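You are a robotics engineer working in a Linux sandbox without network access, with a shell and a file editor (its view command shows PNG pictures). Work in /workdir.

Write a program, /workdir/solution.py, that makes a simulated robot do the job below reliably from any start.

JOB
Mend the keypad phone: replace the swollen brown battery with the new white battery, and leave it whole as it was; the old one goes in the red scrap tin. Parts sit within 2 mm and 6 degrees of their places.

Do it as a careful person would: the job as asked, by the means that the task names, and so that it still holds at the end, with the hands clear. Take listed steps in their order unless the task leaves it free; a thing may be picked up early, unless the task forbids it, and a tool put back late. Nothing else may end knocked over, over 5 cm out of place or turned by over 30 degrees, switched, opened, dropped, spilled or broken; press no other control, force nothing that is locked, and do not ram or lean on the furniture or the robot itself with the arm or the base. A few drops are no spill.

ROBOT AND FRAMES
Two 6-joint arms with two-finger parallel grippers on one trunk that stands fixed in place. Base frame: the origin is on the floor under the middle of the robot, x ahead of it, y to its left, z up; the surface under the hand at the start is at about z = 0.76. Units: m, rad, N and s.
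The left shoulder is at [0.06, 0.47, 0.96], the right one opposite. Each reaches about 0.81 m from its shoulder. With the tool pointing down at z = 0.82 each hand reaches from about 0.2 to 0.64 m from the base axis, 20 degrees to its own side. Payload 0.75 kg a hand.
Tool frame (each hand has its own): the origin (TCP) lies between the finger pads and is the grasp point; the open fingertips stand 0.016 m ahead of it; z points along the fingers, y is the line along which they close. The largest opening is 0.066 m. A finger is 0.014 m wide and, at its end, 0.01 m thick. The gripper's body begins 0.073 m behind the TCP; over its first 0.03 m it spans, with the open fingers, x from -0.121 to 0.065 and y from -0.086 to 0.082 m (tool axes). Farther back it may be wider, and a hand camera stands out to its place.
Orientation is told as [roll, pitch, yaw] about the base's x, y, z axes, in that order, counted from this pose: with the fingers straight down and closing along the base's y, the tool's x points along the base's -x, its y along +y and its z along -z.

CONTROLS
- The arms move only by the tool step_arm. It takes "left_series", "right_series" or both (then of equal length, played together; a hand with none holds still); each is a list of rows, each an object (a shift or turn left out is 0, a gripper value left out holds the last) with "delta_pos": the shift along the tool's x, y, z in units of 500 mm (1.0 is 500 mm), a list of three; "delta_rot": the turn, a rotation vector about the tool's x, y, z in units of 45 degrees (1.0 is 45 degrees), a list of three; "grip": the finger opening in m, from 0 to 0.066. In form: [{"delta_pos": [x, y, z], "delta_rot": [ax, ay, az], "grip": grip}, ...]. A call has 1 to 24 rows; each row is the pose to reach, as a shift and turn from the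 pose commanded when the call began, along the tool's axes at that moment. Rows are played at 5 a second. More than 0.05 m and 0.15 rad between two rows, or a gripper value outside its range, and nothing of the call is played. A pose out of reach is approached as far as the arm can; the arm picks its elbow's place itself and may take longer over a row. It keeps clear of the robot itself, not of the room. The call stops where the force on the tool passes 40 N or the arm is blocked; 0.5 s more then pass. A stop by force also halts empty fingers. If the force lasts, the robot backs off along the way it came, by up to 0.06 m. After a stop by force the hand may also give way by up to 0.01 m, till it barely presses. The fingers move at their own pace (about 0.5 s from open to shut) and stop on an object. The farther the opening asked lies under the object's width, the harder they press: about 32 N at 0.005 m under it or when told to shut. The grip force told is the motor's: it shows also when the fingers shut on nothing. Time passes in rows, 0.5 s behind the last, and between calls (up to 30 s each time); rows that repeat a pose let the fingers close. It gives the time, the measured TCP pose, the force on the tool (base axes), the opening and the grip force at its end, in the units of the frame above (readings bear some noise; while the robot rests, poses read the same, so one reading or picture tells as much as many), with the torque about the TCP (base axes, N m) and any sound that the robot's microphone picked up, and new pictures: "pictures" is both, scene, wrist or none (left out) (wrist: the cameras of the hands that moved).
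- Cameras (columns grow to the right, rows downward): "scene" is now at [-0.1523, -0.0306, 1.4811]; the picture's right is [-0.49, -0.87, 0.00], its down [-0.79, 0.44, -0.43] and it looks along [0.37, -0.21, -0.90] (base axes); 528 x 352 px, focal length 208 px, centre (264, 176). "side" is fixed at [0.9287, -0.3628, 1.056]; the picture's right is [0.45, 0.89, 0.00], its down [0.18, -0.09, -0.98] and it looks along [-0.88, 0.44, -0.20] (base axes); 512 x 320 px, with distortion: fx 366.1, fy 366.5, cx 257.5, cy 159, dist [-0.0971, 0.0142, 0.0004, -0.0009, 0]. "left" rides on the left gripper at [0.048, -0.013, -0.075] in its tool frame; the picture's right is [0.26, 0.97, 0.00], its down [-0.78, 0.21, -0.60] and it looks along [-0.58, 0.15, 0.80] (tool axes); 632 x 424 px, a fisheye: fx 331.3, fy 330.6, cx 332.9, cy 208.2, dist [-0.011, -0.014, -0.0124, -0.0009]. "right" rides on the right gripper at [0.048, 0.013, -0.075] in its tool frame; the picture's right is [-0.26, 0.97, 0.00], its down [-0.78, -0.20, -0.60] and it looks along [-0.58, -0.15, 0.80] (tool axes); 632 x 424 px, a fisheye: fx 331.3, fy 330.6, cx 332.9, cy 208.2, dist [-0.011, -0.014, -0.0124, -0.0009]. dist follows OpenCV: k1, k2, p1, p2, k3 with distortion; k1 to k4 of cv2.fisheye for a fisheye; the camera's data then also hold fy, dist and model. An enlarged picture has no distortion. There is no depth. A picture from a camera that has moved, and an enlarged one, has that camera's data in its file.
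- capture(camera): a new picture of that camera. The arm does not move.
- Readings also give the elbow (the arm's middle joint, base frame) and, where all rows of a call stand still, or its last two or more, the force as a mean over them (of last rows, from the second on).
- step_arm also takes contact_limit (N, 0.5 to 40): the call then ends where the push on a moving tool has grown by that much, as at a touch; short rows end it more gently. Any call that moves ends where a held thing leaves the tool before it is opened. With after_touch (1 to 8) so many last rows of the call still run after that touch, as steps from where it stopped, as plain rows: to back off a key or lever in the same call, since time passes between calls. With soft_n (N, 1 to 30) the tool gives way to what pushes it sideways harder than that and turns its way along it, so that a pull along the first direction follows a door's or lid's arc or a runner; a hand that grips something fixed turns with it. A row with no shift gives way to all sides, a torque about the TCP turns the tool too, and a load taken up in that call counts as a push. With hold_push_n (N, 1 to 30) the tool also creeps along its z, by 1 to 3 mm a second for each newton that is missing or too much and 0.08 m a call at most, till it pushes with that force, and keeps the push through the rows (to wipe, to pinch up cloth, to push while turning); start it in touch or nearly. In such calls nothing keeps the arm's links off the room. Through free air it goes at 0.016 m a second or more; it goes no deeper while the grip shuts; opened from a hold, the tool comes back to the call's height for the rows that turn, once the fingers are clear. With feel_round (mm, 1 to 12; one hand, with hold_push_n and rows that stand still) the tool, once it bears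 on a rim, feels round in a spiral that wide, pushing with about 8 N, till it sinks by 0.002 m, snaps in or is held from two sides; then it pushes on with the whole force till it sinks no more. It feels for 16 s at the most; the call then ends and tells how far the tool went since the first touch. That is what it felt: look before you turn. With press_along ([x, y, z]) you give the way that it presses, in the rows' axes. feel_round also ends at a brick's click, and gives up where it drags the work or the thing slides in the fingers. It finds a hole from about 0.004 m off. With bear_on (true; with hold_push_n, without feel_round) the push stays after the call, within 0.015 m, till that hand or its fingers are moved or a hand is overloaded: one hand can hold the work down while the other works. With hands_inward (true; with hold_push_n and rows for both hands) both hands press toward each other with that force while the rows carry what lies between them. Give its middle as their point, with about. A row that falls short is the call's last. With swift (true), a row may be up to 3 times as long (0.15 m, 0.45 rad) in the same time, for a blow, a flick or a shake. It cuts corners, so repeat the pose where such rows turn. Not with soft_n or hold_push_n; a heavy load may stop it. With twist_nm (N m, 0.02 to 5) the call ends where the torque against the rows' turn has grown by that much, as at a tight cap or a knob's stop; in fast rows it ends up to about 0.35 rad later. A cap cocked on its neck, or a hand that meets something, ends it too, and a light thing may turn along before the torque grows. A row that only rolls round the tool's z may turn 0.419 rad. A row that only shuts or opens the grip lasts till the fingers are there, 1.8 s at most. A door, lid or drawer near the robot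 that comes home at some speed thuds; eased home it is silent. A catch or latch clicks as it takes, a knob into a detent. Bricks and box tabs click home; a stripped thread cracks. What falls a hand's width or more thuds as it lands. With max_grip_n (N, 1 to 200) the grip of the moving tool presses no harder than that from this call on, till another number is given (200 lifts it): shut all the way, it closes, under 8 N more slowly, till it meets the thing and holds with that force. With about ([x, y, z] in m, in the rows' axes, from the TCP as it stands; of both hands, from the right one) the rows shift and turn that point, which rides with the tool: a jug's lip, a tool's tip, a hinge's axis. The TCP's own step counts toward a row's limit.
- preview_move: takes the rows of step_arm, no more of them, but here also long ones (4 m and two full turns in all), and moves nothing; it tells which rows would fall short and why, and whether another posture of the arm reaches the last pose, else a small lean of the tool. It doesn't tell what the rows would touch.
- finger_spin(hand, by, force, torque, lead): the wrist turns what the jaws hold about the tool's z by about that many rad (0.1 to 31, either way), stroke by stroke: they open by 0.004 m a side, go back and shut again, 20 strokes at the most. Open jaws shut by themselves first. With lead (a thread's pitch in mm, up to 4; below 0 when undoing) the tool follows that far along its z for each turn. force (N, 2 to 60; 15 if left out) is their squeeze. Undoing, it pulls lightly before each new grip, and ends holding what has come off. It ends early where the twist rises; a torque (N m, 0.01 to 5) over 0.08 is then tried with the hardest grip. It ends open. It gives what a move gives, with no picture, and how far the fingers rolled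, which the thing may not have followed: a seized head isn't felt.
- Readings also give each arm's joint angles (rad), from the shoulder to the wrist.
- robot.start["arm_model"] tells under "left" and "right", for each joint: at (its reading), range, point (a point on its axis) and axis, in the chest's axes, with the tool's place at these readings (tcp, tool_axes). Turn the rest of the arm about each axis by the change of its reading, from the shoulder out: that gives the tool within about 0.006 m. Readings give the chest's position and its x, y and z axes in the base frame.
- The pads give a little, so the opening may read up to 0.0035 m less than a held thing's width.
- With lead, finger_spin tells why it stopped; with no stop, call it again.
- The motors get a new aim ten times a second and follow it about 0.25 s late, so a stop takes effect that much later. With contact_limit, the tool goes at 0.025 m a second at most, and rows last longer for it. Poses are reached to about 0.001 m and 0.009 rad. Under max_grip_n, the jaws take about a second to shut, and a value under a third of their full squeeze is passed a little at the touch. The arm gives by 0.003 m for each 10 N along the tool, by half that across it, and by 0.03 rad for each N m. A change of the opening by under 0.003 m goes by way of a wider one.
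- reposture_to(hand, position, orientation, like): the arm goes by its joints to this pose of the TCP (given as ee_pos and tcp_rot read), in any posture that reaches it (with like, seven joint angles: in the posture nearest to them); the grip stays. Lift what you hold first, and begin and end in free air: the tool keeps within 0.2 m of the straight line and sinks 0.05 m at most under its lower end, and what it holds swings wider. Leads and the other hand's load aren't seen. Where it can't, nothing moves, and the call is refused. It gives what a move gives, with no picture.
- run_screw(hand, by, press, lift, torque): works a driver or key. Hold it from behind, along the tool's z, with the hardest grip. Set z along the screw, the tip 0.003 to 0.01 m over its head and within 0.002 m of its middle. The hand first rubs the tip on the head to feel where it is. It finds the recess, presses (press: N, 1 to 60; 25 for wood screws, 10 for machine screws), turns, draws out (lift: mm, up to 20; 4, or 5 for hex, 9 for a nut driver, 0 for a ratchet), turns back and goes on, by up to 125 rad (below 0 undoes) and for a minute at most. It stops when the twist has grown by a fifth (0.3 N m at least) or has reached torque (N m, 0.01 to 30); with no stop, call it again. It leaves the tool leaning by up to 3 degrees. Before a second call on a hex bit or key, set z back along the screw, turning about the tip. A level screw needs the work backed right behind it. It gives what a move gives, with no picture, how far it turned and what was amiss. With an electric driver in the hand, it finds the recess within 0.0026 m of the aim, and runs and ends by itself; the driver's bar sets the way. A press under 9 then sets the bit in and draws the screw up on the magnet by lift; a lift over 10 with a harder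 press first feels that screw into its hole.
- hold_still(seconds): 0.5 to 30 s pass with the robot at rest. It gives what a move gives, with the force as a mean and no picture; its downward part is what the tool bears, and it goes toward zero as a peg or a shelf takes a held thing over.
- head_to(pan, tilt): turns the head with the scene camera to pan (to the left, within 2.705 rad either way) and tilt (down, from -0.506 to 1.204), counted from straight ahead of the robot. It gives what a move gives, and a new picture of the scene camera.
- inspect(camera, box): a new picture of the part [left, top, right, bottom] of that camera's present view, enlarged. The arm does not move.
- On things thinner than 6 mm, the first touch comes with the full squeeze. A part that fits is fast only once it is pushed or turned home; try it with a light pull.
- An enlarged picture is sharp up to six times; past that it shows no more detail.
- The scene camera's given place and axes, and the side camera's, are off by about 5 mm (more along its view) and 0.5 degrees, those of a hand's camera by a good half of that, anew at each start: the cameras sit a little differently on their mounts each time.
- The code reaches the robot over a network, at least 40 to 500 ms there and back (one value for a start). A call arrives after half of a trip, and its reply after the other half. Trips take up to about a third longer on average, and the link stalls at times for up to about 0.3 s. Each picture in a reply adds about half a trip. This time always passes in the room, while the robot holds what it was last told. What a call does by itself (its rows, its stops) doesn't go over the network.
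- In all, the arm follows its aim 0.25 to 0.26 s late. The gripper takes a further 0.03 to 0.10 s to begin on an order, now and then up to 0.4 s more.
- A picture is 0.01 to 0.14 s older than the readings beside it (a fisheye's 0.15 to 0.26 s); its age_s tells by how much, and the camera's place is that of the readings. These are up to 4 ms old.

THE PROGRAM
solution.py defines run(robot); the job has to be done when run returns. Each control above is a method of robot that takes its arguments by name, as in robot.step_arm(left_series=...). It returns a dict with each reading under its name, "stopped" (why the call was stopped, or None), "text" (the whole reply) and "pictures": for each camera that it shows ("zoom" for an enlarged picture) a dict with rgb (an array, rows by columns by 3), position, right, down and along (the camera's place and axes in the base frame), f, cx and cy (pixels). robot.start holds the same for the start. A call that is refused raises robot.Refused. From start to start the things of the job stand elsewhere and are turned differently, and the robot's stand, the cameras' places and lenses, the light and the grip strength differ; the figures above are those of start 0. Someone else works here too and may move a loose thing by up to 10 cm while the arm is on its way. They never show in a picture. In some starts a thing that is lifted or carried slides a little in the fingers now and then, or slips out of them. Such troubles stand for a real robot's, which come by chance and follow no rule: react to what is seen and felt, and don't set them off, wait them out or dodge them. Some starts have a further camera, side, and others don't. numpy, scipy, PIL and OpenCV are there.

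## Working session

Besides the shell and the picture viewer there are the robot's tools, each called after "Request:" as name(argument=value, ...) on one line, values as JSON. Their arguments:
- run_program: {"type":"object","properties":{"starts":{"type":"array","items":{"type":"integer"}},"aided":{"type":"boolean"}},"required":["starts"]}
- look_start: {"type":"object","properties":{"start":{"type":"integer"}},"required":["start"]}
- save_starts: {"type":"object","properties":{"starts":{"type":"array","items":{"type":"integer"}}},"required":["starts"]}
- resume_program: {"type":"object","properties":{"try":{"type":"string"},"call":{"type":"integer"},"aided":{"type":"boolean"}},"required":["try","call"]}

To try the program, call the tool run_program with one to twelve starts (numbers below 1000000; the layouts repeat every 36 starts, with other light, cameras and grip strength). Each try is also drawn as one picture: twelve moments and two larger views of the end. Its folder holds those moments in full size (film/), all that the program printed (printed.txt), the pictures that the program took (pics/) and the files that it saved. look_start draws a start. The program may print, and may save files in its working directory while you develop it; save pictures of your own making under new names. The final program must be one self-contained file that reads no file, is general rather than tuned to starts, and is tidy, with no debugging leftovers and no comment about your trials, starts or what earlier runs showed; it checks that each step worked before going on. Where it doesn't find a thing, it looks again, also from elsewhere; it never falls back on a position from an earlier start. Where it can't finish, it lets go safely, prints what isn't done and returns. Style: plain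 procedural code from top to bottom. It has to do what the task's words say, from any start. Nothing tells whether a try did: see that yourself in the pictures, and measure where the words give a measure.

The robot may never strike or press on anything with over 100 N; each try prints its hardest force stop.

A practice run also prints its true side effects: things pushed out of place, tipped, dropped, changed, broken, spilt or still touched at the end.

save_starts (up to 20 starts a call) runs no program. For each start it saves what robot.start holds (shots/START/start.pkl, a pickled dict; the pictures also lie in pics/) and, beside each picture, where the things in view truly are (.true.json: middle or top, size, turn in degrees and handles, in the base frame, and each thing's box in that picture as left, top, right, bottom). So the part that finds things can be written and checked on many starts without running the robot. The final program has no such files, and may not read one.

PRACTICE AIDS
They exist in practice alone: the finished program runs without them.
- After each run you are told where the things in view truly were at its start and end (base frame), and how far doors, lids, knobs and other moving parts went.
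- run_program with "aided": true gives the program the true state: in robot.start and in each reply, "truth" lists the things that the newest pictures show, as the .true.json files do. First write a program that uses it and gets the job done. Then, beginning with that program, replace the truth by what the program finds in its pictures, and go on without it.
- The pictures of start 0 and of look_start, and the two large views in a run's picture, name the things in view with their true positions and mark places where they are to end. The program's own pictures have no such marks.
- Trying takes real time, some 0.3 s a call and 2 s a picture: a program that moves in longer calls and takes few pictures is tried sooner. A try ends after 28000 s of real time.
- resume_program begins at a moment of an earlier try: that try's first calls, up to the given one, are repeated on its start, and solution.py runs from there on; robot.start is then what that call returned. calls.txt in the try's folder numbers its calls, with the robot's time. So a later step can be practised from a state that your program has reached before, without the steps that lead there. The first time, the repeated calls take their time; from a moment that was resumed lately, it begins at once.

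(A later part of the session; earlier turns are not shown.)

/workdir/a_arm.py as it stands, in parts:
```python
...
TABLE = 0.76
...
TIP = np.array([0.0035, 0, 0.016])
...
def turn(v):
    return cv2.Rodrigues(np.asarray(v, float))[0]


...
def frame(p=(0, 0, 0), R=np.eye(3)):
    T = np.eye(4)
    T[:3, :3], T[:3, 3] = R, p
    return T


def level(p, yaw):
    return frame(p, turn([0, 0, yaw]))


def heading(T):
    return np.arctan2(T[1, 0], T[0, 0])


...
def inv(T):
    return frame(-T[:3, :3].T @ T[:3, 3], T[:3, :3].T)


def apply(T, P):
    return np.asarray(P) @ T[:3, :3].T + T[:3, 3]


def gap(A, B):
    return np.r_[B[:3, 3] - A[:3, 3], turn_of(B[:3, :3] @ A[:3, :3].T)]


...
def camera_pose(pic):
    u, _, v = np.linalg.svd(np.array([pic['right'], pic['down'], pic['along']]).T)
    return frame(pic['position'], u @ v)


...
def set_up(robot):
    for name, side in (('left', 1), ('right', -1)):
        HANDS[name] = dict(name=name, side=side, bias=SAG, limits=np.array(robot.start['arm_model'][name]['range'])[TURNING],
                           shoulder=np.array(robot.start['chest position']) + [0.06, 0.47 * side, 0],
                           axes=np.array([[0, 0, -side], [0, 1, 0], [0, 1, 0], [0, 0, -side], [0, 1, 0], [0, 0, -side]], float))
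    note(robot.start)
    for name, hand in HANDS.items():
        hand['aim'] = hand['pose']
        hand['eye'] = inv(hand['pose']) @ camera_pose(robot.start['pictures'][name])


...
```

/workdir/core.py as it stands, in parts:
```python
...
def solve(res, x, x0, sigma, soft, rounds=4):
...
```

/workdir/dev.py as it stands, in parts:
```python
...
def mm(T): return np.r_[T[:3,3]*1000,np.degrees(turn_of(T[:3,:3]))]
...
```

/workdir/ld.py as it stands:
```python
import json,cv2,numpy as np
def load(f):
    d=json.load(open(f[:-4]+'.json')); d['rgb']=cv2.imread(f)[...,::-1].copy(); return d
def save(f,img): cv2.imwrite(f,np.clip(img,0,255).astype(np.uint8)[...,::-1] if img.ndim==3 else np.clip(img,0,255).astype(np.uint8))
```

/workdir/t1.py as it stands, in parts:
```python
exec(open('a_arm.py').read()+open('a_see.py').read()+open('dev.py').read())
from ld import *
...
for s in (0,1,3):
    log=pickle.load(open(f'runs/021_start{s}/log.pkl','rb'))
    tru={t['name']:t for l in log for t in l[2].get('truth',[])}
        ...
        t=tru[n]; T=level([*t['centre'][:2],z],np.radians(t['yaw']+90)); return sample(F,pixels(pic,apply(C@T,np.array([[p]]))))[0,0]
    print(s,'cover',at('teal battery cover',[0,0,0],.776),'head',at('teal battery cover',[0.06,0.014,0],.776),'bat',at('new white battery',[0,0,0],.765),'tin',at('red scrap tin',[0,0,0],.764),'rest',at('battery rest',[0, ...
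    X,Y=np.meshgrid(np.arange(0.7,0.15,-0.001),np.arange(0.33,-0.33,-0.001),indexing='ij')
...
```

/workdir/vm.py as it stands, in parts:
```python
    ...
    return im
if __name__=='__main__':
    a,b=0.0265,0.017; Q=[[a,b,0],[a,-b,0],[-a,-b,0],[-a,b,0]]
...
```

View /workdir/pics/m.png

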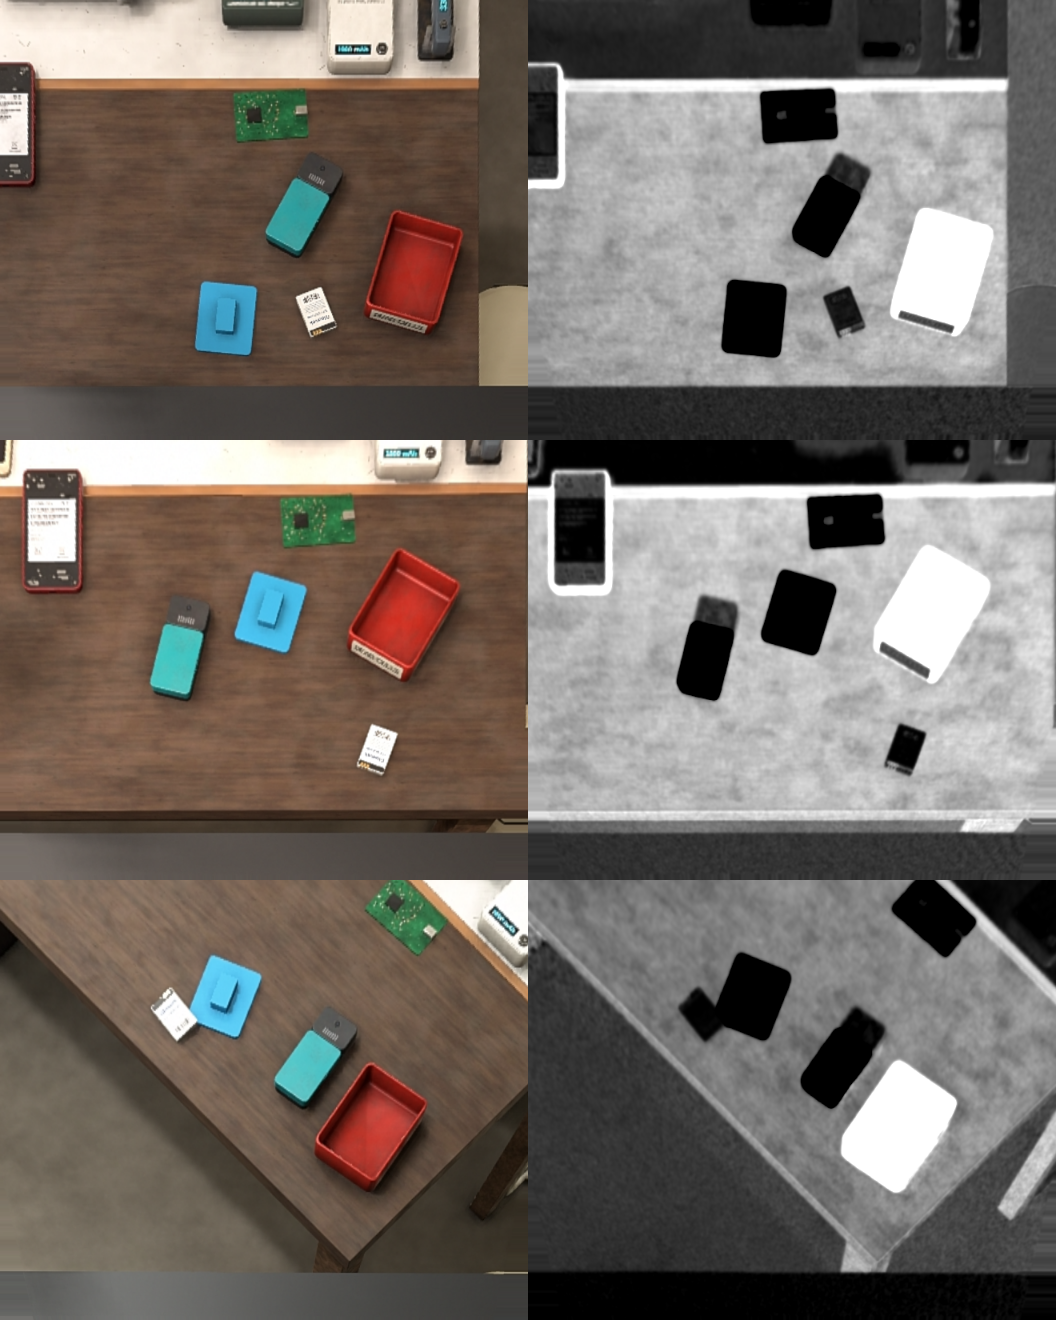

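```bash
cd /workdir && export OMP_NUM_THREADS=1 && cat > a_things.py <<'E'


# ---------------------------------------------------------------- the things
# A thing's frame lies in the middle of its top, x along its length: the phone's at its cover, toward its head,
# a battery's toward its contacts. Drawings are in mm. Colours are brightness, green over red and green over blue.

BRIGHT, GREENER, GREYER = np.array([1.0, 0, 0]), np.array([0, 0.5, 0]), np.array([0, 1.5, -1.0])
TEAL, GREY, PALE, RED = (0.45, 0.57, -0.08), (-0.13, 0.09, -0.06), (0.05, 0.1, -0.08), (0.07, -0.42, 0)
WHITE, BEIGE, BLACK, GOLD = (0.9, 0.11, -0.07), (0.65, 0.08, 0.03), (-0.25, 0.1, -0.07), (0.6, 0, 0.12)


def lines(ends, kind, step=1.5):
    """Points along straight edges, each with its direction and the colour step from its right to its left."""
    rows = []
    for a, b in np.array(ends, float):
        length = np.linalg.norm(b - a)
        n = int(length / step) + 1
        rows += [[*(a + (b - a) * (k + 0.5) / n) / 1000, *(b - a) / length, *kind] for k in range(n)]
    return np.array(rows)


def oblong(x0, x1, y0, y1, z):
    c = [(x0, y0, z), (x1, y0, z), (x1, y1, z), (x0, y1, z)]
    return [(c[k], c[(k + 1) % 4]) for k in range(4)]


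def outline(x0, x1, width, radius, top, bottom, bevel, kind, eye):
    """The silhouette of a rounded slab as the eye sees it."""
    sides = oblong(x0 + radius, x1 - radius, radius - width / 2, width / 2 - radius, top)
    E = []
    for k, (a, b) in enumerate(sides):
        arc = [np.add(b, radius * np.array([np.cos(t), np.sin(t), 0])) for t in (k - 1 + np.linspace(0, 1, 5)) * np.pi / 2]
        E += [lines([(arc[0] + np.subtract(a, b), arc[0])], kind, 2), lines(list(zip(arc, arc[1:]))[:int(radius // 2 > 0) * 4] or [(arc[0], arc[4])], kind, 3)]
    E = np.vstack(E)
    out = np.cross(E[:, 3:6], [0, 0, 1])
    sight = eye - E[:, :3]
    facing = (sight * out).sum(1)
    slope = np.arctan2(np.abs(facing), sight[:, 2])
    E[:, :3] -= out * (bevel / 1000 * (1 - np.cos(slope)))[:, None]
    inset = bevel * (1 - np.sin(slope))
    E[:, 2] = np.where(facing > 0, bottom + inset, top - inset) / 1000
    return E


PAR = dict(c_len=78.6, c_w=50.0, c_r=6.3, c_h=7.7, c_b=0.6,
           b_h=5.3, b_b=0.4, b_r=1.0, b_s0=19.1, b_s1=26.1, b_g0=22.1, b_gw=1.3,
           p_x0=-39.3, p_x1=76.7, p_w=50.0, p_r=6.3, p_deck=-8.0, p_b=1.0, p_hb=1.0, p_hx=39.7,
           s_x0=44.4, s_x1=51.4, s_w=0.65, s_p=3.0, w_z=-3.0, g_x0=24.9, g_x1=28.8, g_w=1.1,
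           w_x0=-36.8, w_x1=-29.6, w_x2=25.7, w_x3=35.2, w_y0=18.2, w_y1=22.3, w_c=13.5, w_e=19.0, bay_x=-2.0)


def cover_edges(eye):
    p = PAR
    return outline(-p['c_len'] / 2, p['c_len'] / 2, p['c_w'], p['c_r'], 0, -p['c_h'], p['c_b'], GREENER, eye)


def battery_edges(eye):
    p = PAR
    E = [outline(-26.5, 26.5, 34, p['b_r'], 0, -p['b_h'], p['b_b'], BRIGHT, eye), lines([((p['b_s0'], -16, 0), (p['b_s0'], 16, 0))], BRIGHT)]
    for y in (-4, -8, -12):
        a, _, b, c = oblong(p['b_g0'], 25.6, y - p['b_gw'], y + p['b_gw'], 0)
        E.append(lines([a, b, c], BRIGHT))
    return np.vstack(E)


def head_edges(eye):
    p = PAR
    head = outline(p['p_x0'], p['p_x1'], p['p_w'], p['p_r'], 0, -16, p['p_hb'], GREYER, eye)
    return np.vstack([head[head[:, 0] > 0.046]] + [lines(oblong(p['s_x0'], p['s_x1'], y - p['s_w'], y + p['s_w'], 0), BRIGHT, 2.5) for y in p['s_p'] * np.arange(-3, 4)])


def phone_edges(eye):
    p = PAR
    body = outline(p['p_x0'], p['p_x1'], p['p_w'], p['p_r'], p['p_deck'], -16, p['p_b'], GREYER, eye)
    E = [head_edges(eye), body[body[:, 0] < 0.034]]
    z, c = p['w_z'], p['bay_x']
    for y in (-4, -8, -12):
        E.append(lines(oblong(p['g_x0'] + 1, p['g_x1'], y - p['g_w'], y + p['g_w'], z)[:3], BRIGHT))
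    walls = [((p['w_x1'], -17, z), (p['w_x1'], 17, z)), ((p['w_x2'], 17, z), (p['w_x2'], -1, z))]
    for a, b in ((-27.5, c - p['w_c'] - 1), (c + p['w_c'] + 1, 25)):
        walls += [((a, p['w_y0'], z), (b, p['w_y0'], z)), ((b, -p['w_y0'], z), (a, -p['w_y0'], z))]
    return np.vstack(E + [lines(walls, BRIGHT)])


def battery_looks(colour, x=0):
    return [(x - 26.5, x + 26.5, -17, 17, colour), (x + 19, x + 26, -16.6, 16.6, BLACK), (x + 22, x + 26.5, -13, -3, GOLD)]


HEAD_LOOKS = [(-39.3, 76.7, -25, 25, GREY), (44.4, 51.4, -9.6, 9.6, (0.25, 0.1, -0.07))]
COVER = dict(name='cover', box=(-0.0393, 0.0393, 0.025, 0.0077), edges=cover_edges, looks=[(-39.3, 39.3, -25, 25, TEAL)])
NEW = dict(name='new battery', box=(-0.0265, 0.0265, 0.017, 0.0053), edges=battery_edges, looks=battery_looks(WHITE))
OLD = dict(NEW, name='old battery', looks=battery_looks(BEIGE))
TIN = dict(name='tin', box=(-0.06, 0.06, 0.045, 0.028), looks=[(-60, 60, -45, 45, RED)])
PHONE = dict(name='phone', box=(-0.0393, 0.0767, 0.025, 0.016), edges=phone_edges,
             looks=HEAD_LOOKS + [(-37, -29, -19, 19, PALE), (26, 35, -22, 22, PALE), (25, 29, -13, -3, GOLD)])
WHOLE = dict(PHONE, edges=lambda eye: np.vstack([cover_edges(eye), head_edges(eye)]), looks=HEAD_LOOKS + COVER['looks'])
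BAY = frame([-0.002, 0, -0.003])


def corners(thing, margin=0):
    x0, x1, y, depth = thing['box']
    return np.array([[a, b, c] for a in (x0 - margin, x1 + margin) for b in (-y - margin, y + margin) for c in (0, -depth)])
E
cat > a_see.py <<'E'


# ---------------------------------------------------------------- pictures

def pixels(pic, P):
    x, y, z = P[..., 0], P[..., 1], P[..., 2]
    if pic.get('model') == 'fisheye':
        r = np.hypot(x, y) + 1e-12
        t = np.arctan2(r, z)
        g = t * np.polyval([*pic['dist'][::-1], 1], t * t) / r
    else:
        g = 1 / np.maximum(z, 1e-4)
    return np.stack([pic['cx'] + pic['f'] * x * g, pic['cy'] + pic.get('fy', pic['f']) * y * g], -1)


def sample(img, uv):
    uv = uv.astype(np.float32)
    return cv2.remap(img, uv[..., 0], uv[..., 1], cv2.INTER_LINEAR, borderMode=cv2.BORDER_REPLICATE)


def zoom(robot, camera, lens, P):
    """An enlarged picture that holds the points P (in the camera's frame), with its colours."""
    uv = pixels(lens, P)
    size = lens['rgb'].shape[1::-1]
    lo = np.clip(uv.min(0), 0, np.subtract(size, 40))
    hi = np.clip(uv.max(0), lo + 40, size)
    return coloured(robot.inspect(camera=camera, box=[int(v) for v in (*lo, *hi)])['pictures']['zoom'])


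def coloured(pic):
    r, g, b = cv2.split(cv2.GaussianBlur(pic['rgb'].astype(np.float32), (0, 0), 0.8) + 12)
    light = r + g + b
    return dict(pic, colours=np.dstack([light / np.median(light), (g - r) / (g + r), (g - b) / (g + b)]))


def hand_picture(robot, hand, P, held=None):
    """The hand camera's picture of the points P, with its place and a mask of what the fingers and their load leave free."""
    place = hand['pose'] @ hand['eye']
    pic = zoom(robot, hand['name'], robot.start['pictures'][hand['name']], apply(inv(place), P))
    y = hand['opening'] / 2
    fingers = [TIP + [[a * x, s * (y + b * out + 0.001 * (2 * b - 1)), z] for a in (-1, 1) for b in (0, 1)
                      for x, out, z in ((0.0062, 0.002, 0.001), (0.02, 0.024, -0.045))] for s in (-1, 1)]
    return dict(pic, place=place, free=unhidden(pic, [apply(inv(hand['eye']), F) for F in fingers], np.ones(pic['rgb'].shape[:2], np.float32)))


def unhidden(pic, bodies, free):
    free = free.copy()
    for P in bodies:
        cv2.fillConvexPoly(free, cv2.convexHull(np.clip(pixels(pic, P), -2e4, 2e4).astype(np.int32)), 0)
    free[:3], free[-3:], free[:, :3], free[:, -3:] = 0, 0, 0, 0
    return free


def overhead(pic, plane, reach, cell):
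    """The picture's colours on a square of the plane, less those of the bare table, and where the picture shows it."""
    s = np.arange(-round(reach / cell), round(reach / cell) + 1) * cell
    x, y = np.meshgrid(s, s)
    uv = pixels(pic, apply(inv(pic['place']) @ plane, np.dstack([x, y, 0 * x])))
    blur = max(0.4 * np.linalg.norm(uv[len(s) // 2, len(s) // 2 + 1] - uv[len(s) // 2, len(s) // 2]), 0.3)
    C, shown = sample(cv2.GaussianBlur(pic['colours'], (0, 0), blur), uv), sample(pic['free'], uv) > 0.99
    C[..., 0] = np.log(C[..., 0])
    brown = shown & (C[..., 1] < -0.045) & (C[..., 1] > -0.22)
    return (C - np.median(C[brown], 0) * brown.any() if brown.any() else C) * shown[..., None], shown


def search(pic, thing, guess, reach, yaws, cell):
    """The pose, near the guess and in its plane, at which the thing's drawing best matches the picture."""
    weight = np.float32([1, 2, 3])
    x0, x1, y1, depth = thing['box']
    x, y = np.meshgrid(np.arange(x0 - 0.007, x1 + 0.007, cell), np.arange(-y1 - 0.007, y1 + 0.007, cell))
    drawing = np.zeros(x.shape + (3,), np.float32)
    for a, b, c, d, colour in thing['looks']:
        part = np.clip(np.minimum(x - a / 1000, b / 1000 - x) / cell + 0.5, 0, 1) * np.clip(np.minimum(y - c / 1000, d / 1000 - y) / cell + 0.5, 0, 1)
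        drawing += part[..., None] * (np.float32(colour) * weight - drawing)
    drawing -= drawing.mean((0, 1))
    plane = guess @ frame([0, 0, -depth / 3])
    C = (overhead(pic, plane, reach + np.hypot(x, y).max(), cell)[0] * weight).astype(np.float32)
    n, best = len(C) // 2, (-1, guess)
    for yaw in yaws:
        img = cv2.warpAffine(C, cv2.getRotationMatrix2D((n, n), np.degrees(yaw), 1), C.shape[:2])
        match = cv2.matchTemplate(img, drawing, cv2.TM_CCORR)
        mean, square = (cv2.blur(v, x.shape[::-1], anchor=(0, 0))[:match.shape[0], :match.shape[1]] for v in (img, img * img))
        score = 2 * match / ((square - mean * mean).sum(2) * x.size + (drawing ** 2).sum())
        px, py = np.meshgrid((np.arange(score.shape[1]) - n) * cell - x[0, 0], (np.arange(score.shape[0]) - n) * cell - y[0, 0])
        k = np.argmax(score * (np.hypot(px, py) <= reach))
        if score.flat[k] > best[0]:
            best = (score.flat[k], guess @ level([0, 0, 0], yaw) @ frame([px.flat[k], py.flat[k], 0]))
    return best


def edge_steps(pic, T, E, reach):
    """For each edge point: the place of the best fitting colour step across it, the way across, and the step's strength."""
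    uv = pixels(pic, apply(T, E[:, :3]))
    t = pixels(pic, apply(T, E[:, :3] + 1e-4 * E[:, 3:6])) - uv
    t /= np.linalg.norm(t, axis=1, keepdims=True) + 1e-12
    n = np.stack([t[:, 1], -t[:, 0]], 1)
    s = np.arange(-reach - 1, reach + 1.01, 0.5)
    profile = sum(sample(pic['colours'], uv[:, None] + s[None, :, None] * n[:, None] + a * t[:, None]) for a in (-3, -1.5, 0, 1.5, 3)) / 5
    g = ((profile[:, 4:] - profile[:, :-4]) * E[:, None, 6:]).sum(2)
    s = s[2:-2]
    k = np.clip(np.argmax(g * np.exp(-0.5 * (s / reach) ** 2), 1), 1, len(s) - 2)
    a, b, c = (g[np.arange(len(k)), k + i] for i in (-1, 0, 1))
    d = s[k] + 0.5 * np.clip(0.5 * (a - c) / np.minimum(a - 2 * b + c, -1e-6), -1, 1)
    return uv + d[:, None] * n, n, b


def fit(pic, edges, guess, reaches, doubt):
    """Refines a pose by the thing's edges, held near the guess by the doubt (m, rad). Also gives the share of edges that agree."""
    start, sigma, x = inv(pic['place']) @ guess, np.repeat(doubt, 3), np.zeros(6)

    def posed(x):
        return start @ frame(x[:3] * sigma[:3], turn(x[3:] * sigma[3:]))

    for reach in reaches:
        E = edges(inv(posed(x))[:3, 3])
        E = E[sample(pic['free'], pixels(pic, apply(posed(x), E[None, :, :3])))[0] > 0.99]
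        if len(E) < 12:
            return guess, 0
        found, n, strength = edge_steps(pic, posed(x), E, reach)
        sure = np.clip(strength / 0.06, 0, 1)

        def misses(x):
            return ((pixels(pic, apply(posed(x), E[:, :3])) - found) * n).sum(1)

        for _ in range(4):
            r = misses(x)
            J = np.stack([(misses(x + 1e-3 * e) - r) / 1e-3 for e in np.eye(6)], 1)
            w = sure ** 2 / ((reach / 4) ** 2 + r ** 2) / 4
            x = x - np.linalg.solve(J.T @ (J * w[:, None]) + np.eye(6), J.T @ (w * r) + x)
    return pic['place'] @ posed(x), np.mean((np.abs(misses(x)) < 1) & (sure > 0.4))


def finger_edges(eye):
    ends = []
    for s, (back, top, out) in ((-1, (0.105, 0.2105, 0.380)), (1, (0.095, 0.185, 0.458))):
        a, b = TIP * 1000 + [5, s * 32.9, 0], TIP * 1000 + [-5, s * 32.9, 0]
        c = a + [0, s * 1.7, 0]
        way = [(c + 12 * np.array([top, s * out, -1]), c), (a, b), (b, b + 15 * np.array([-0.366, s * back, -1]))]
        ends += [(p, q)[::s] for p, q in way]
    return lines(ends, GREYER - BRIGHT, 0.8)
E
cat > t2.py <<'E'
exec(open('a_arm.py').read()+open('a_things.py').read()+open('a_see.py').read()+open('dev.py').read())
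from ld import *
import time
def prep(pic):
    pic=coloured(pic); return dict(pic,place=camera_pose(pic),free=unhidden(pic,[],np.ones(pic['rgb'].shape[:2],np.float32)))
def draw(pic,edges,T,k=1,im=None):
    if im is None: im=cv2.resize(pic['rgb'],None,fx=k,fy=k,interpolation=cv2.INTER_CUBIC)
    L=inv(pic['place'])@T; E=edges(inv(L)[:3,3]); u=pixels(pic,apply(L,E[:,:3])); uv=(u+0.5)*k-0.5
    f,n,s=edge_steps(pic,L,E,2); ok=(np.abs(((u-f)*n).sum(1))<1)&(s>0.024); fr=sample(pic['free'],u[None])[0]>0.99
    for p,o,v in zip(uv,ok,fr):
        if np.abs(p).max()<5000: cv2.circle(im,(int(round(p[0]*16)),int(round(p[1]*16))),22,((0,255,0) if o else (255,0,0)) if v else (0,0,255),-1,cv2.LINE_AA,4)
    return im
if __name__=='__main__':
  for s in (0,1,3):
    log=pickle.load(open(f'runs/021_start{s}/log.pkl','rb'))
    tru={t['name']:t for l in log for t in l[2].get('truth',[])}
    pic=prep([l[2]['pictures']['zoom'] for l in log if l[0]=='inspect'][0])
    for th,n in ((WHOLE,'teal battery cover'),(COVER,'teal battery cover'),(NEW,'new white battery'),(OLD,'new white battery'),(TIN,'red scrap tin'),(PHONE,'teal battery cover')):
        t0=time.time()
        sc,T=search(pic,th,frame([0.42,0,TABLE+th['box'][3]]),0.27,np.radians(np.arange(0,360,10)),0.002)
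        s2,T=search(pic,th,T,0.006,np.radians(np.arange(-8,9,2)),0.001)
        t=tru[n]; print(s,th['name'],round(sc,2),round(s2,2),(T[:2,3]-t['centre'][:2])*1000,(np.degrees(heading(T))-t['yaw']-90+180)%360-180,round(time.time()-t0,2))
E
python3 t2.py
```

```text
0 phone 0.86 0.86 [7.58 1.26] 0.9999999999999716 2.61
0 cover 0.79 0.79 [12.76  0.64] -179.0 3.66
0 new battery 0.91 0.92 [6.2  1.84] 1.0 2.91
0 old battery 0.8 0.8 [6.18 1.91] 1.0 2.36
0 tin 0.66 0.67 [11.35 -0.33] -180.0 2.43
0 phone 0.44 0.4 [-235.    50.4] -61.000000000000014 2.32
1 phone 0.84 0.85 [ 0.12 -6.01] -180.0 1.83
1 cover 0.78 0.79 [ 4.17 -5.71] -180.0 2.53
1 new battery 0.91 0.91 [-0.61 -6.68] 0.0 2.22
1 old battery 0.79 0.78 [-0.61 -6.68] 0.0 2.24
1 tin 0.67 0.67 [ 7.55 -9.79] -179.0 1.79
1 phone 0.43 0.4 [-238.  -225.6] -76.00000000000001 1.79
3 phone 0.74 0.74 [-2.03  5.7 ] 179.0 2.04
3 cover 0.65 0.65 [1.59 5.36] 179.0 2.48
3 new battery 0.73 0.73 [-8.54 -0.31] 175.0 2.24
3 old battery 0.66 0.65 [-8.49 -0.34] 177.0 2.29
3 tin 0.41 0.42 [3.5  2.92] -1.0 1.99
3 phone 0.44 0.17 [-280.05   90.3 ] -57.000000000000014 1.88
```

```bash
cd /workdir && export OMP_NUM_THREADS=1 && python3 - <<'E'
s=open('a_see.py').read()
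s=s.replace("""    weight = np.float32([1, 2, 3])
    x0, x1, y1, depth""","""    x0, x1, y1, depth""")
s=s.replace("(np.float32(colour) * weight - drawing)","(evened(colour) - drawing)")
s=s.replace("C = (overhead(pic, plane, reach + np.hypot(x, y).max(), cell)[0] * weight).astype(np.float32)","C = evened(overhead(pic, plane, reach + np.hypot(x, y).max(), cell)[0])")
s=s.replace("def search(","""def evened(colours):
    \"\"\"Scales colours so that faint differences count beside strong ones.\"\"\"
    return (np.arcsinh(np.multiply(colours, [1, 20, 15])) * [3, 1, 1]).astype(np.float32)


def search(""")
open('a_see.py','w').write(s)
s=open('a_things.py').read()
s=s.replace("(x + 22, x + 26.5, -13, -3, GOLD)]","(x + 22, x + 26.5, -13, -3, GOLD),\n            (x - 21, x - 14.4, -10.3, 10.3, (0.45, 0.1, -0.07))]")
open('a_things.py','w').write(s)
s=open('t2.py').read()
s=s.replace("np.arange(0,360,10)),0.002)","np.arange(0,360,15)),0.003)").replace("T,0.006,np.radians(np.arange(-8,9,2)),0.001)","T,0.012,np.radians(np.r_[np.arange(-9,10,3),180+np.arange(-9,10,3)]),0.001)")
open('t2.py','w').write(s)
E
python3 t2.py; python3 - <<'E'
import cv2
a=cv2.imread('/workdir/runs/021_start3/pics/005_zoom.png')
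cv2.imwrite('/workdir/pics/m.png',cv2.resize(a[40:180,150:380],None,fx=4,fy=4,interpolation=cv2.INTER_CUBIC))
E
```

```text
0 phone 0.84 0.8 [8.07 2.12] -1.0000000000000284 0.77
0 cover 0.75 0.71 [14.04  0.96] -178.0 0.6
0 new battery 0.88 0.9 [6.78 1.98] 0.0 0.52
0 old battery 0.75 0.76 [6.78 1.98] 0.0 0.53
0 tin 0.68 0.64 [13.24 -0.54] 178.0 0.7
0 phone 0.51 0.48 [-235.    45.4] -61.000000000000014 0.73
1 phone 0.84 0.81 [-0.45 -5.68] -1.0 0.7
1 cover 0.75 0.71 [ 5.68 -5.21] -178.0 0.6
1 new battery 0.86 0.89 [-0.98 -6.7 ] -1.0000000000000284 0.54
1 old battery 0.69 0.72 [-0.98 -6.7 ] -1.0000000000000284 0.55
1 tin 0.65 0.61 [  9.28 -10.79] -179.0 0.72
1 phone 0.59 0.57 [-238.  -226.6] -76.00000000000001 0.74
3 phone 0.72 0.73 [-2.55  5.63] -1.0000000000000284 0.75
3 cover 0.68 0.69 [107.17 100.81] 104.0 0.6
3 new battery 0.68 0.66 [-7.43  1.61] 171.0 0.53
3 old battery 0.59 0.57 [-7.43  1.61] 171.0 0.53
3 tin 0.49 0.48 [3.91 3.42] -1.0 0.68
3 phone 0.6 0.49 [-282.    45.4] -55.000000000000014 0.73
```

View /workdir/pics/m.png

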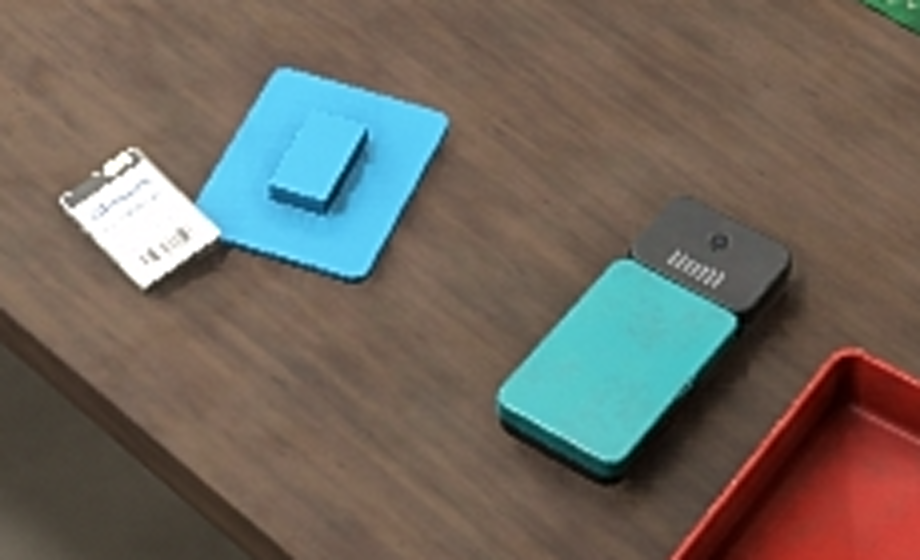

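```bash
cd /workdir && export OMP_NUM_THREADS=1 && python3 - <<'E'
s=open('a_see.py').read()
a=s.index('def overhead'); b=s.index('def edge_steps')
s=s[:a]+'''def overhead(pic, plane, reach, cell):
    """The picture's colours on a square of the plane, less those of the bare table, and where the picture shows it."""
    s = np.arange(-round(reach / cell), round(reach / cell) + 1) * cell
    x, y = np.meshgrid(s, s)
    uv = pixels(pic, apply(inv(pic['place']) @ plane, np.dstack([x, y, 0 * x])))
    blur = 0.4 * np.linalg.norm(np.diff(uv[len(s) // 2, len(s) // 2:][:2], axis=0))
    C, shown = sample(cv2.GaussianBlur(pic['colours'], (0, 0), np.clip(blur, 0.3, 8)), uv), sample(pic['free'], uv) > 0.99
    C[..., 0] = np.log(C[..., 0])
    brown = shown & (C[..., 1] < -0.045) & (C[..., 1] > -0.22)
    C -= np.median(C[brown], 0) if brown.sum() > 50 else np.float32(WOOD)
    return C * shown[..., None], shown


def evened(colours):
    """Scales colours so that faint differences count beside strong ones."""
    return (np.arcsinh(np.multiply(colours, [1, 20, 15])) * [3, 1, 1]).astype(np.float32)


def drawing(thing, slant, cell):
    """The thing on the bare table, with the sides that show at this slant, and the drawing's first corner."""
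    P = corners(thing, 0.007)
    P = P[:, :2] - P[:, 2:] * slant
    x, y = np.meshgrid(*(np.arange(lo, hi, cell) for lo, hi in zip(P.min(0), P.max(0))))
    img = np.zeros(x.shape + (3,), np.float32)
    for x0, x1, y0, y1, depth, colour in thing['looks']:
        for d in np.linspace(depth, 0, int(depth / 4) + 1 + (depth > 0)):
            u, v = x * 1000 - d * slant[0], y * 1000 - d * slant[1]
            part = np.prod(np.clip(np.array([np.minimum(u - x0, x1 - u), np.minimum(v - y0, y1 - v)]) / cell / 1000 + 0.5, 0, 1), 0)
            img += part[..., None] * (evened(np.subtract(colour, [0.45 * (d > 0), 0, 0])) - img)
    return img - img.mean((0, 1)), P.min(0)


def search(pic, thing, guess, reach, yaws, cell):
    """The pose, near the guess and in its plane, at which the thing's drawing best matches the picture, after its score."""
    C = overhead(pic, guess, reach + np.linalg.norm(corners(thing, 0.015), axis=1).max(), cell)[0]
    blue = (C[..., 1] > 0.2) & (C[..., 2] < -0.26 * C[..., 1])
    C = evened(C) * (1 - cv2.blur(blue.astype(np.float32), (3, 3)))[..., None]
    n, best = len(C) // 2, (-1, guess)
    for yaw in yaws:
        plane = guess @ level([0, 0, 0], yaw)
        eye = apply(inv(plane), pic['place'][:3, 3])
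        D, corner = drawing(thing, np.clip(eye[:2] / eye[2], -1.5, 1.5), cell)
        img = cv2.warpAffine(C, cv2.getRotationMatrix2D((n, n), np.degrees(yaw), 1), C.shape[:2])
        match = cv2.matchTemplate(img, D, cv2.TM_CCORR)
        mean, square = (cv2.blur(v, D.shape[1::-1], anchor=(0, 0))[:match.shape[0], :match.shape[1]] for v in (img, img * img))
        score = 2 * match / ((square - mean * mean).sum(2) * D.size / 3 + (D ** 2).sum())
        x, y = np.meshgrid(*((np.arange(m) - n) * cell - c for m, c in zip(score.shape[::-1], corner)))
        k = np.argmax(np.where(np.hypot(x, y) <= reach, score, -1))
        if score.flat[k] > best[0]:
            best = (score.flat[k], plane @ frame([x.flat[k], y.flat[k], 0]))
    return best


'''+s[b:]
open('a_see.py','w').write(s)
s=open('a_things.py').read()
a=s.index('def battery_looks'); b=s.index('def corners')
s=s[:a]+'''def battery_looks(colour, x=0, depth=5):
    return [(x - 26.5, x + 26.5, -17, 17, depth, colour), (x + 19, x + 26, -16.6, 16.6, 0, BLACK),
            (x + 22, x + 26.5, -13, -3, 0, GOLD), (x - 21, x - 14.4, -10.3, 10.3, 0, (0.55, 0.1, -0.07))]


HEAD_LOOKS = [(-39.3, 76.7, -25, 25, 16, GREY), (44.4, 51.4, -9.6, 9.6, 0, (0.25, 0.1, -0.07))]
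BAY_LOOKS = [(-37, -29, -19, 19, 0, PALE), (26, 35, -22, 22, 0, PALE), (25, 29, -13, -3, 0, GOLD)]
COVER = dict(name='cover', box=(-0.0393, 0.0393, 0.025, 0.0077), edges=cover_edges, looks=[(-39.3, 39.3, -25, 25, 8, TEAL)])
NEW = dict(name='new battery', box=(-0.0265, 0.0265, 0.017, 0.0053), edges=battery_edges, looks=battery_looks(WHITE))
OLD = dict(NEW, name='old battery', looks=battery_looks(BEIGE))
TIN = dict(name='tin', box=(-0.06, 0.06, 0.045, 0.028), looks=[(-60, 60, -45, 45, 28, RED)])
PHONE = dict(name='phone', box=(-0.0393, 0.0767, 0.025, 0.016), edges=phone_edges, looks=HEAD_LOOKS + BAY_LOOKS)
WHOLE = dict(PHONE, edges=lambda eye: np.vstack([cover_edges(eye), head_edges(eye)]), looks=HEAD_LOOKS + COVER['looks'])
BAY = frame([-0.002, 0, -0.003])


'''+s[b:]
s=s.replace("WHITE, BEIGE","WOOD = (0, -0.11, 0.08)\nWHITE, BEIGE")
open('a_things.py','w').write(s)
E
python3 t2.py
```

```text
0 phone 0.95 0.93 [5.94 2.84] -1.0000000000000284 0.93
0 cover 0.87 0.85 [10.94  1.95] 1.9999999999999716 0.71
0 new battery 0.86 0.91 [6.78 1.54] 0.0 0.61
0 old battery 0.73 0.76 [5.61 1.93] 0.0 0.59
0 tin 0.65 0.59 [21.77 -3.68] -179.0 0.82
0 phone 0.6 0.59 [-230.54  -96.64] -61.000000000000014 0.85
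1 phone 0.92 0.94 [-2.41 -5.54] -1.0 0.85
1 cover 0.84 0.85 [ 2.75 -5.34] -1.0 0.68
1 new battery 0.89 0.91 [-1.02 -5.96] -1.0000000000000284 0.65
1 old battery 0.72 0.73 [-1.02 -5.96] -1.0000000000000284 0.73
1 tin 0.67 0.6 [ 16.21 -14.79] -179.0 0.91
1 phone 0.5 0.51 [-3.7  -6.23] -1.0 0.89
3 phone 0.83 0.86 [-4.68  5.67] -1.0000000000000284 0.87
3 cover 0.74 0.77 [0.27 5.3 ] -1.0000000000000284 0.69
3 new battery 0.81 0.84 [-0.58  4.  ] 0.0 0.63
3 old battery 0.7 0.7 [-1.36  3.37] 0.0 0.63
3 tin 0.68 0.65 [-2.75  5.99] 2.0000000000000284 0.89
3 phone 0.45 0.46 [ 23.53 -16.39] 179.0 0.88
```

```bash
cd /workdir && export OMP_NUM_THREADS=1 && sed -i 's/looks=\[(-60, 60, -45, 45, 28, RED)\]/looks=[(-60, 60, -45, 45, 18, RED)]/' a_things.py && cat > t3.py <<'E'
from t2 import *
from scipy.optimize import least_squares
FP=dict(back=0.1,bx=-0.366,top=0.2,out=0.42,th=1.7,half=5.0,gapy=-0.1)
def fe(op):
    def edges(eye):
        p=FP; ends=[]
        for s in (-1,1):
            a,b=TIP*1000+[p['half'],s*(op*500+p['gapy']),0],TIP*1000+[-p['half'],s*(op*500+p['gapy']),0]
            c=a+[0,s*p['th'],0]
            way=[(c+12*np.array([p['top'],s*p['out'],-1]),c),(a,b),(b,b+15*np.array([p['bx'],s*p['back'],-1]))]
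            ends+=[(u,v)[::s] for u,v in way]
        return lines(ends,GREYER-BRIGHT,0.8)
    return edges
def coarse(pic,edges,T):
    r=np.arange(-0.008,0.0081,0.0007); S=np.stack(np.meshgrid(r,r,r),-1).reshape(-1,3)
    E=edges(None)[::2]; uv=pixels(pic,apply(T,E[:,:3])); t=pixels(pic,apply(T,E[:,:3]+1e-4*E[:,3:6]))-uv
    n=3*t[:,::-1]*[1,-1]/np.linalg.norm(t,axis=1,keepdims=True)
    uv=pixels(pic,apply(T,E[None,:,:3]+S[:,None])); img=cv2.GaussianBlur(pic['colours']@(GREYER-BRIGHT).astype(np.float32),(0,0),1.5)
    sc=np.clip(sample(img,uv+n)-sample(img,uv-n),-0.25,0.25).mean(1)
    return T@frame(S[sc.argmax()]),sc.max()
data=[]
for run in ('021_start0','021_start1','021_start3'):
    log=pickle.load(open(f'runs/{run}/log.pkl','rb'))
    for l in log:
        if l[0]=='inspect' and l[1]['camera']!='scene':
            h=l[3][l[1]['camera']]; pic=prep(l[2]['pictures']['zoom']); pic['place']=np.eye(4)
            T0=inv(h['eye']); e=fe(h['opening']); T,sc=coarse(pic,e,T0); T,g=fit(pic,e,T,(6,4,3,2),(0.003,0.002))
            print(run,h['name'],h['opening'],round(sc,3),round(g,2),gap(inv(T0),inv(T))*1000); data.append([pic,e,T])
keys=['back','bx','top','out','th']
for it in range(3):
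    obs=[]
    for pic,e,T in data:
        E=e(None); f,n,s=edge_steps(pic,T,E,3); obs.append((f,n,np.clip(s/0.1,0,1),len(E)))
    def res(x):
        FP.update(dict(zip(keys,x))); r=[]
        for k,((pic,e,T),(f,n,w,m)) in enumerate(zip(data,obs)):
            d=x[len(keys)+6*k:][:6]; E=e(None)
            if len(E)!=m: E=E[np.linspace(0,len(E)-1,m).round().astype(int)]
            r+=[((pixels(pic,apply(T@frame(d[:3]*1e-3,turn(d[3:]*1e-3)),E[:,:3]))-f)*n).sum(1)*w,d[3:]/3]
        return np.concatenate(r)
    s=least_squares(res,np.r_[[FP[k] for k in keys],np.zeros(6*len(data))],loss='cauchy',f_scale=0.5)
    r=res(s.x); print({k:round(v,3) for k,v in FP.items()},np.median(np.abs(r)),np.mean(np.abs(r)<1))
    for k,d in enumerate(data): x=s.x[len(keys)+6*k:][:6]; d[2]=d[2]@frame(x[:3]*1e-3,turn(x[3:]*1e-3))
ims=[draw(p,e,T)[150:500] for p,e,T in data]
save('pics/m.png',np.vstack([np.hstack(ims[k:k+2]) for k in (0,2,4)]))
E
python3 t3.py
```

```text
021_start0 left 0.066 0.249 1.0 [-0.21 -0.63  3.43 -1.67  0.69  2.36]
021_start0 right 0.0658 0.207 0.89 [-3.97 -1.36  1.81 -0.51  0.32  0.82]
021_start1 left 0.066 0.25 1.0 [ 0.87 -2.65 -0.35  0.85  0.1  -3.19]
021_start1 right 0.066 0.25 1.0 [-1.82 -3.72  2.77  0.65  0.21  0.65]
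021_start3 left 0.0657 0.227 1.0 [-2.67 -2.77  2.11 -0.86  0.26  0.96]
021_start3 right 0.0658 0.222 0.96 [ 0.16 -0.24 -2.38  1.77  0.19 -2.71]
{'back': np.float64(0.097), 'bx': np.float64(-0.358), 'top': np.float64(0.2), 'out': np.float64(0.422), 'th': np.float64(1.7), 'half': 5.0, 'gapy': -0.1} 0.12573632426045633 0.9936507936507937
{'back': np.float64(0.097), 'bx': np.float64(-0.358), 'top': np.float64(0.2), 'out': np.float64(0.422), 'th': np.float64(1.7), 'half': 5.0, 'gapy': -0.1} 0.12361363459115202 0.9936507936507937
{'back': np.float64(0.097), 'bx': np.float64(-0.358), 'top': np.float64(0.2), 'out': np.float64(0.422), 'th': np.float64(1.7), 'half': 5.0, 'gapy': -0.1} 0.12361365658486492 0.9936507936507937
```

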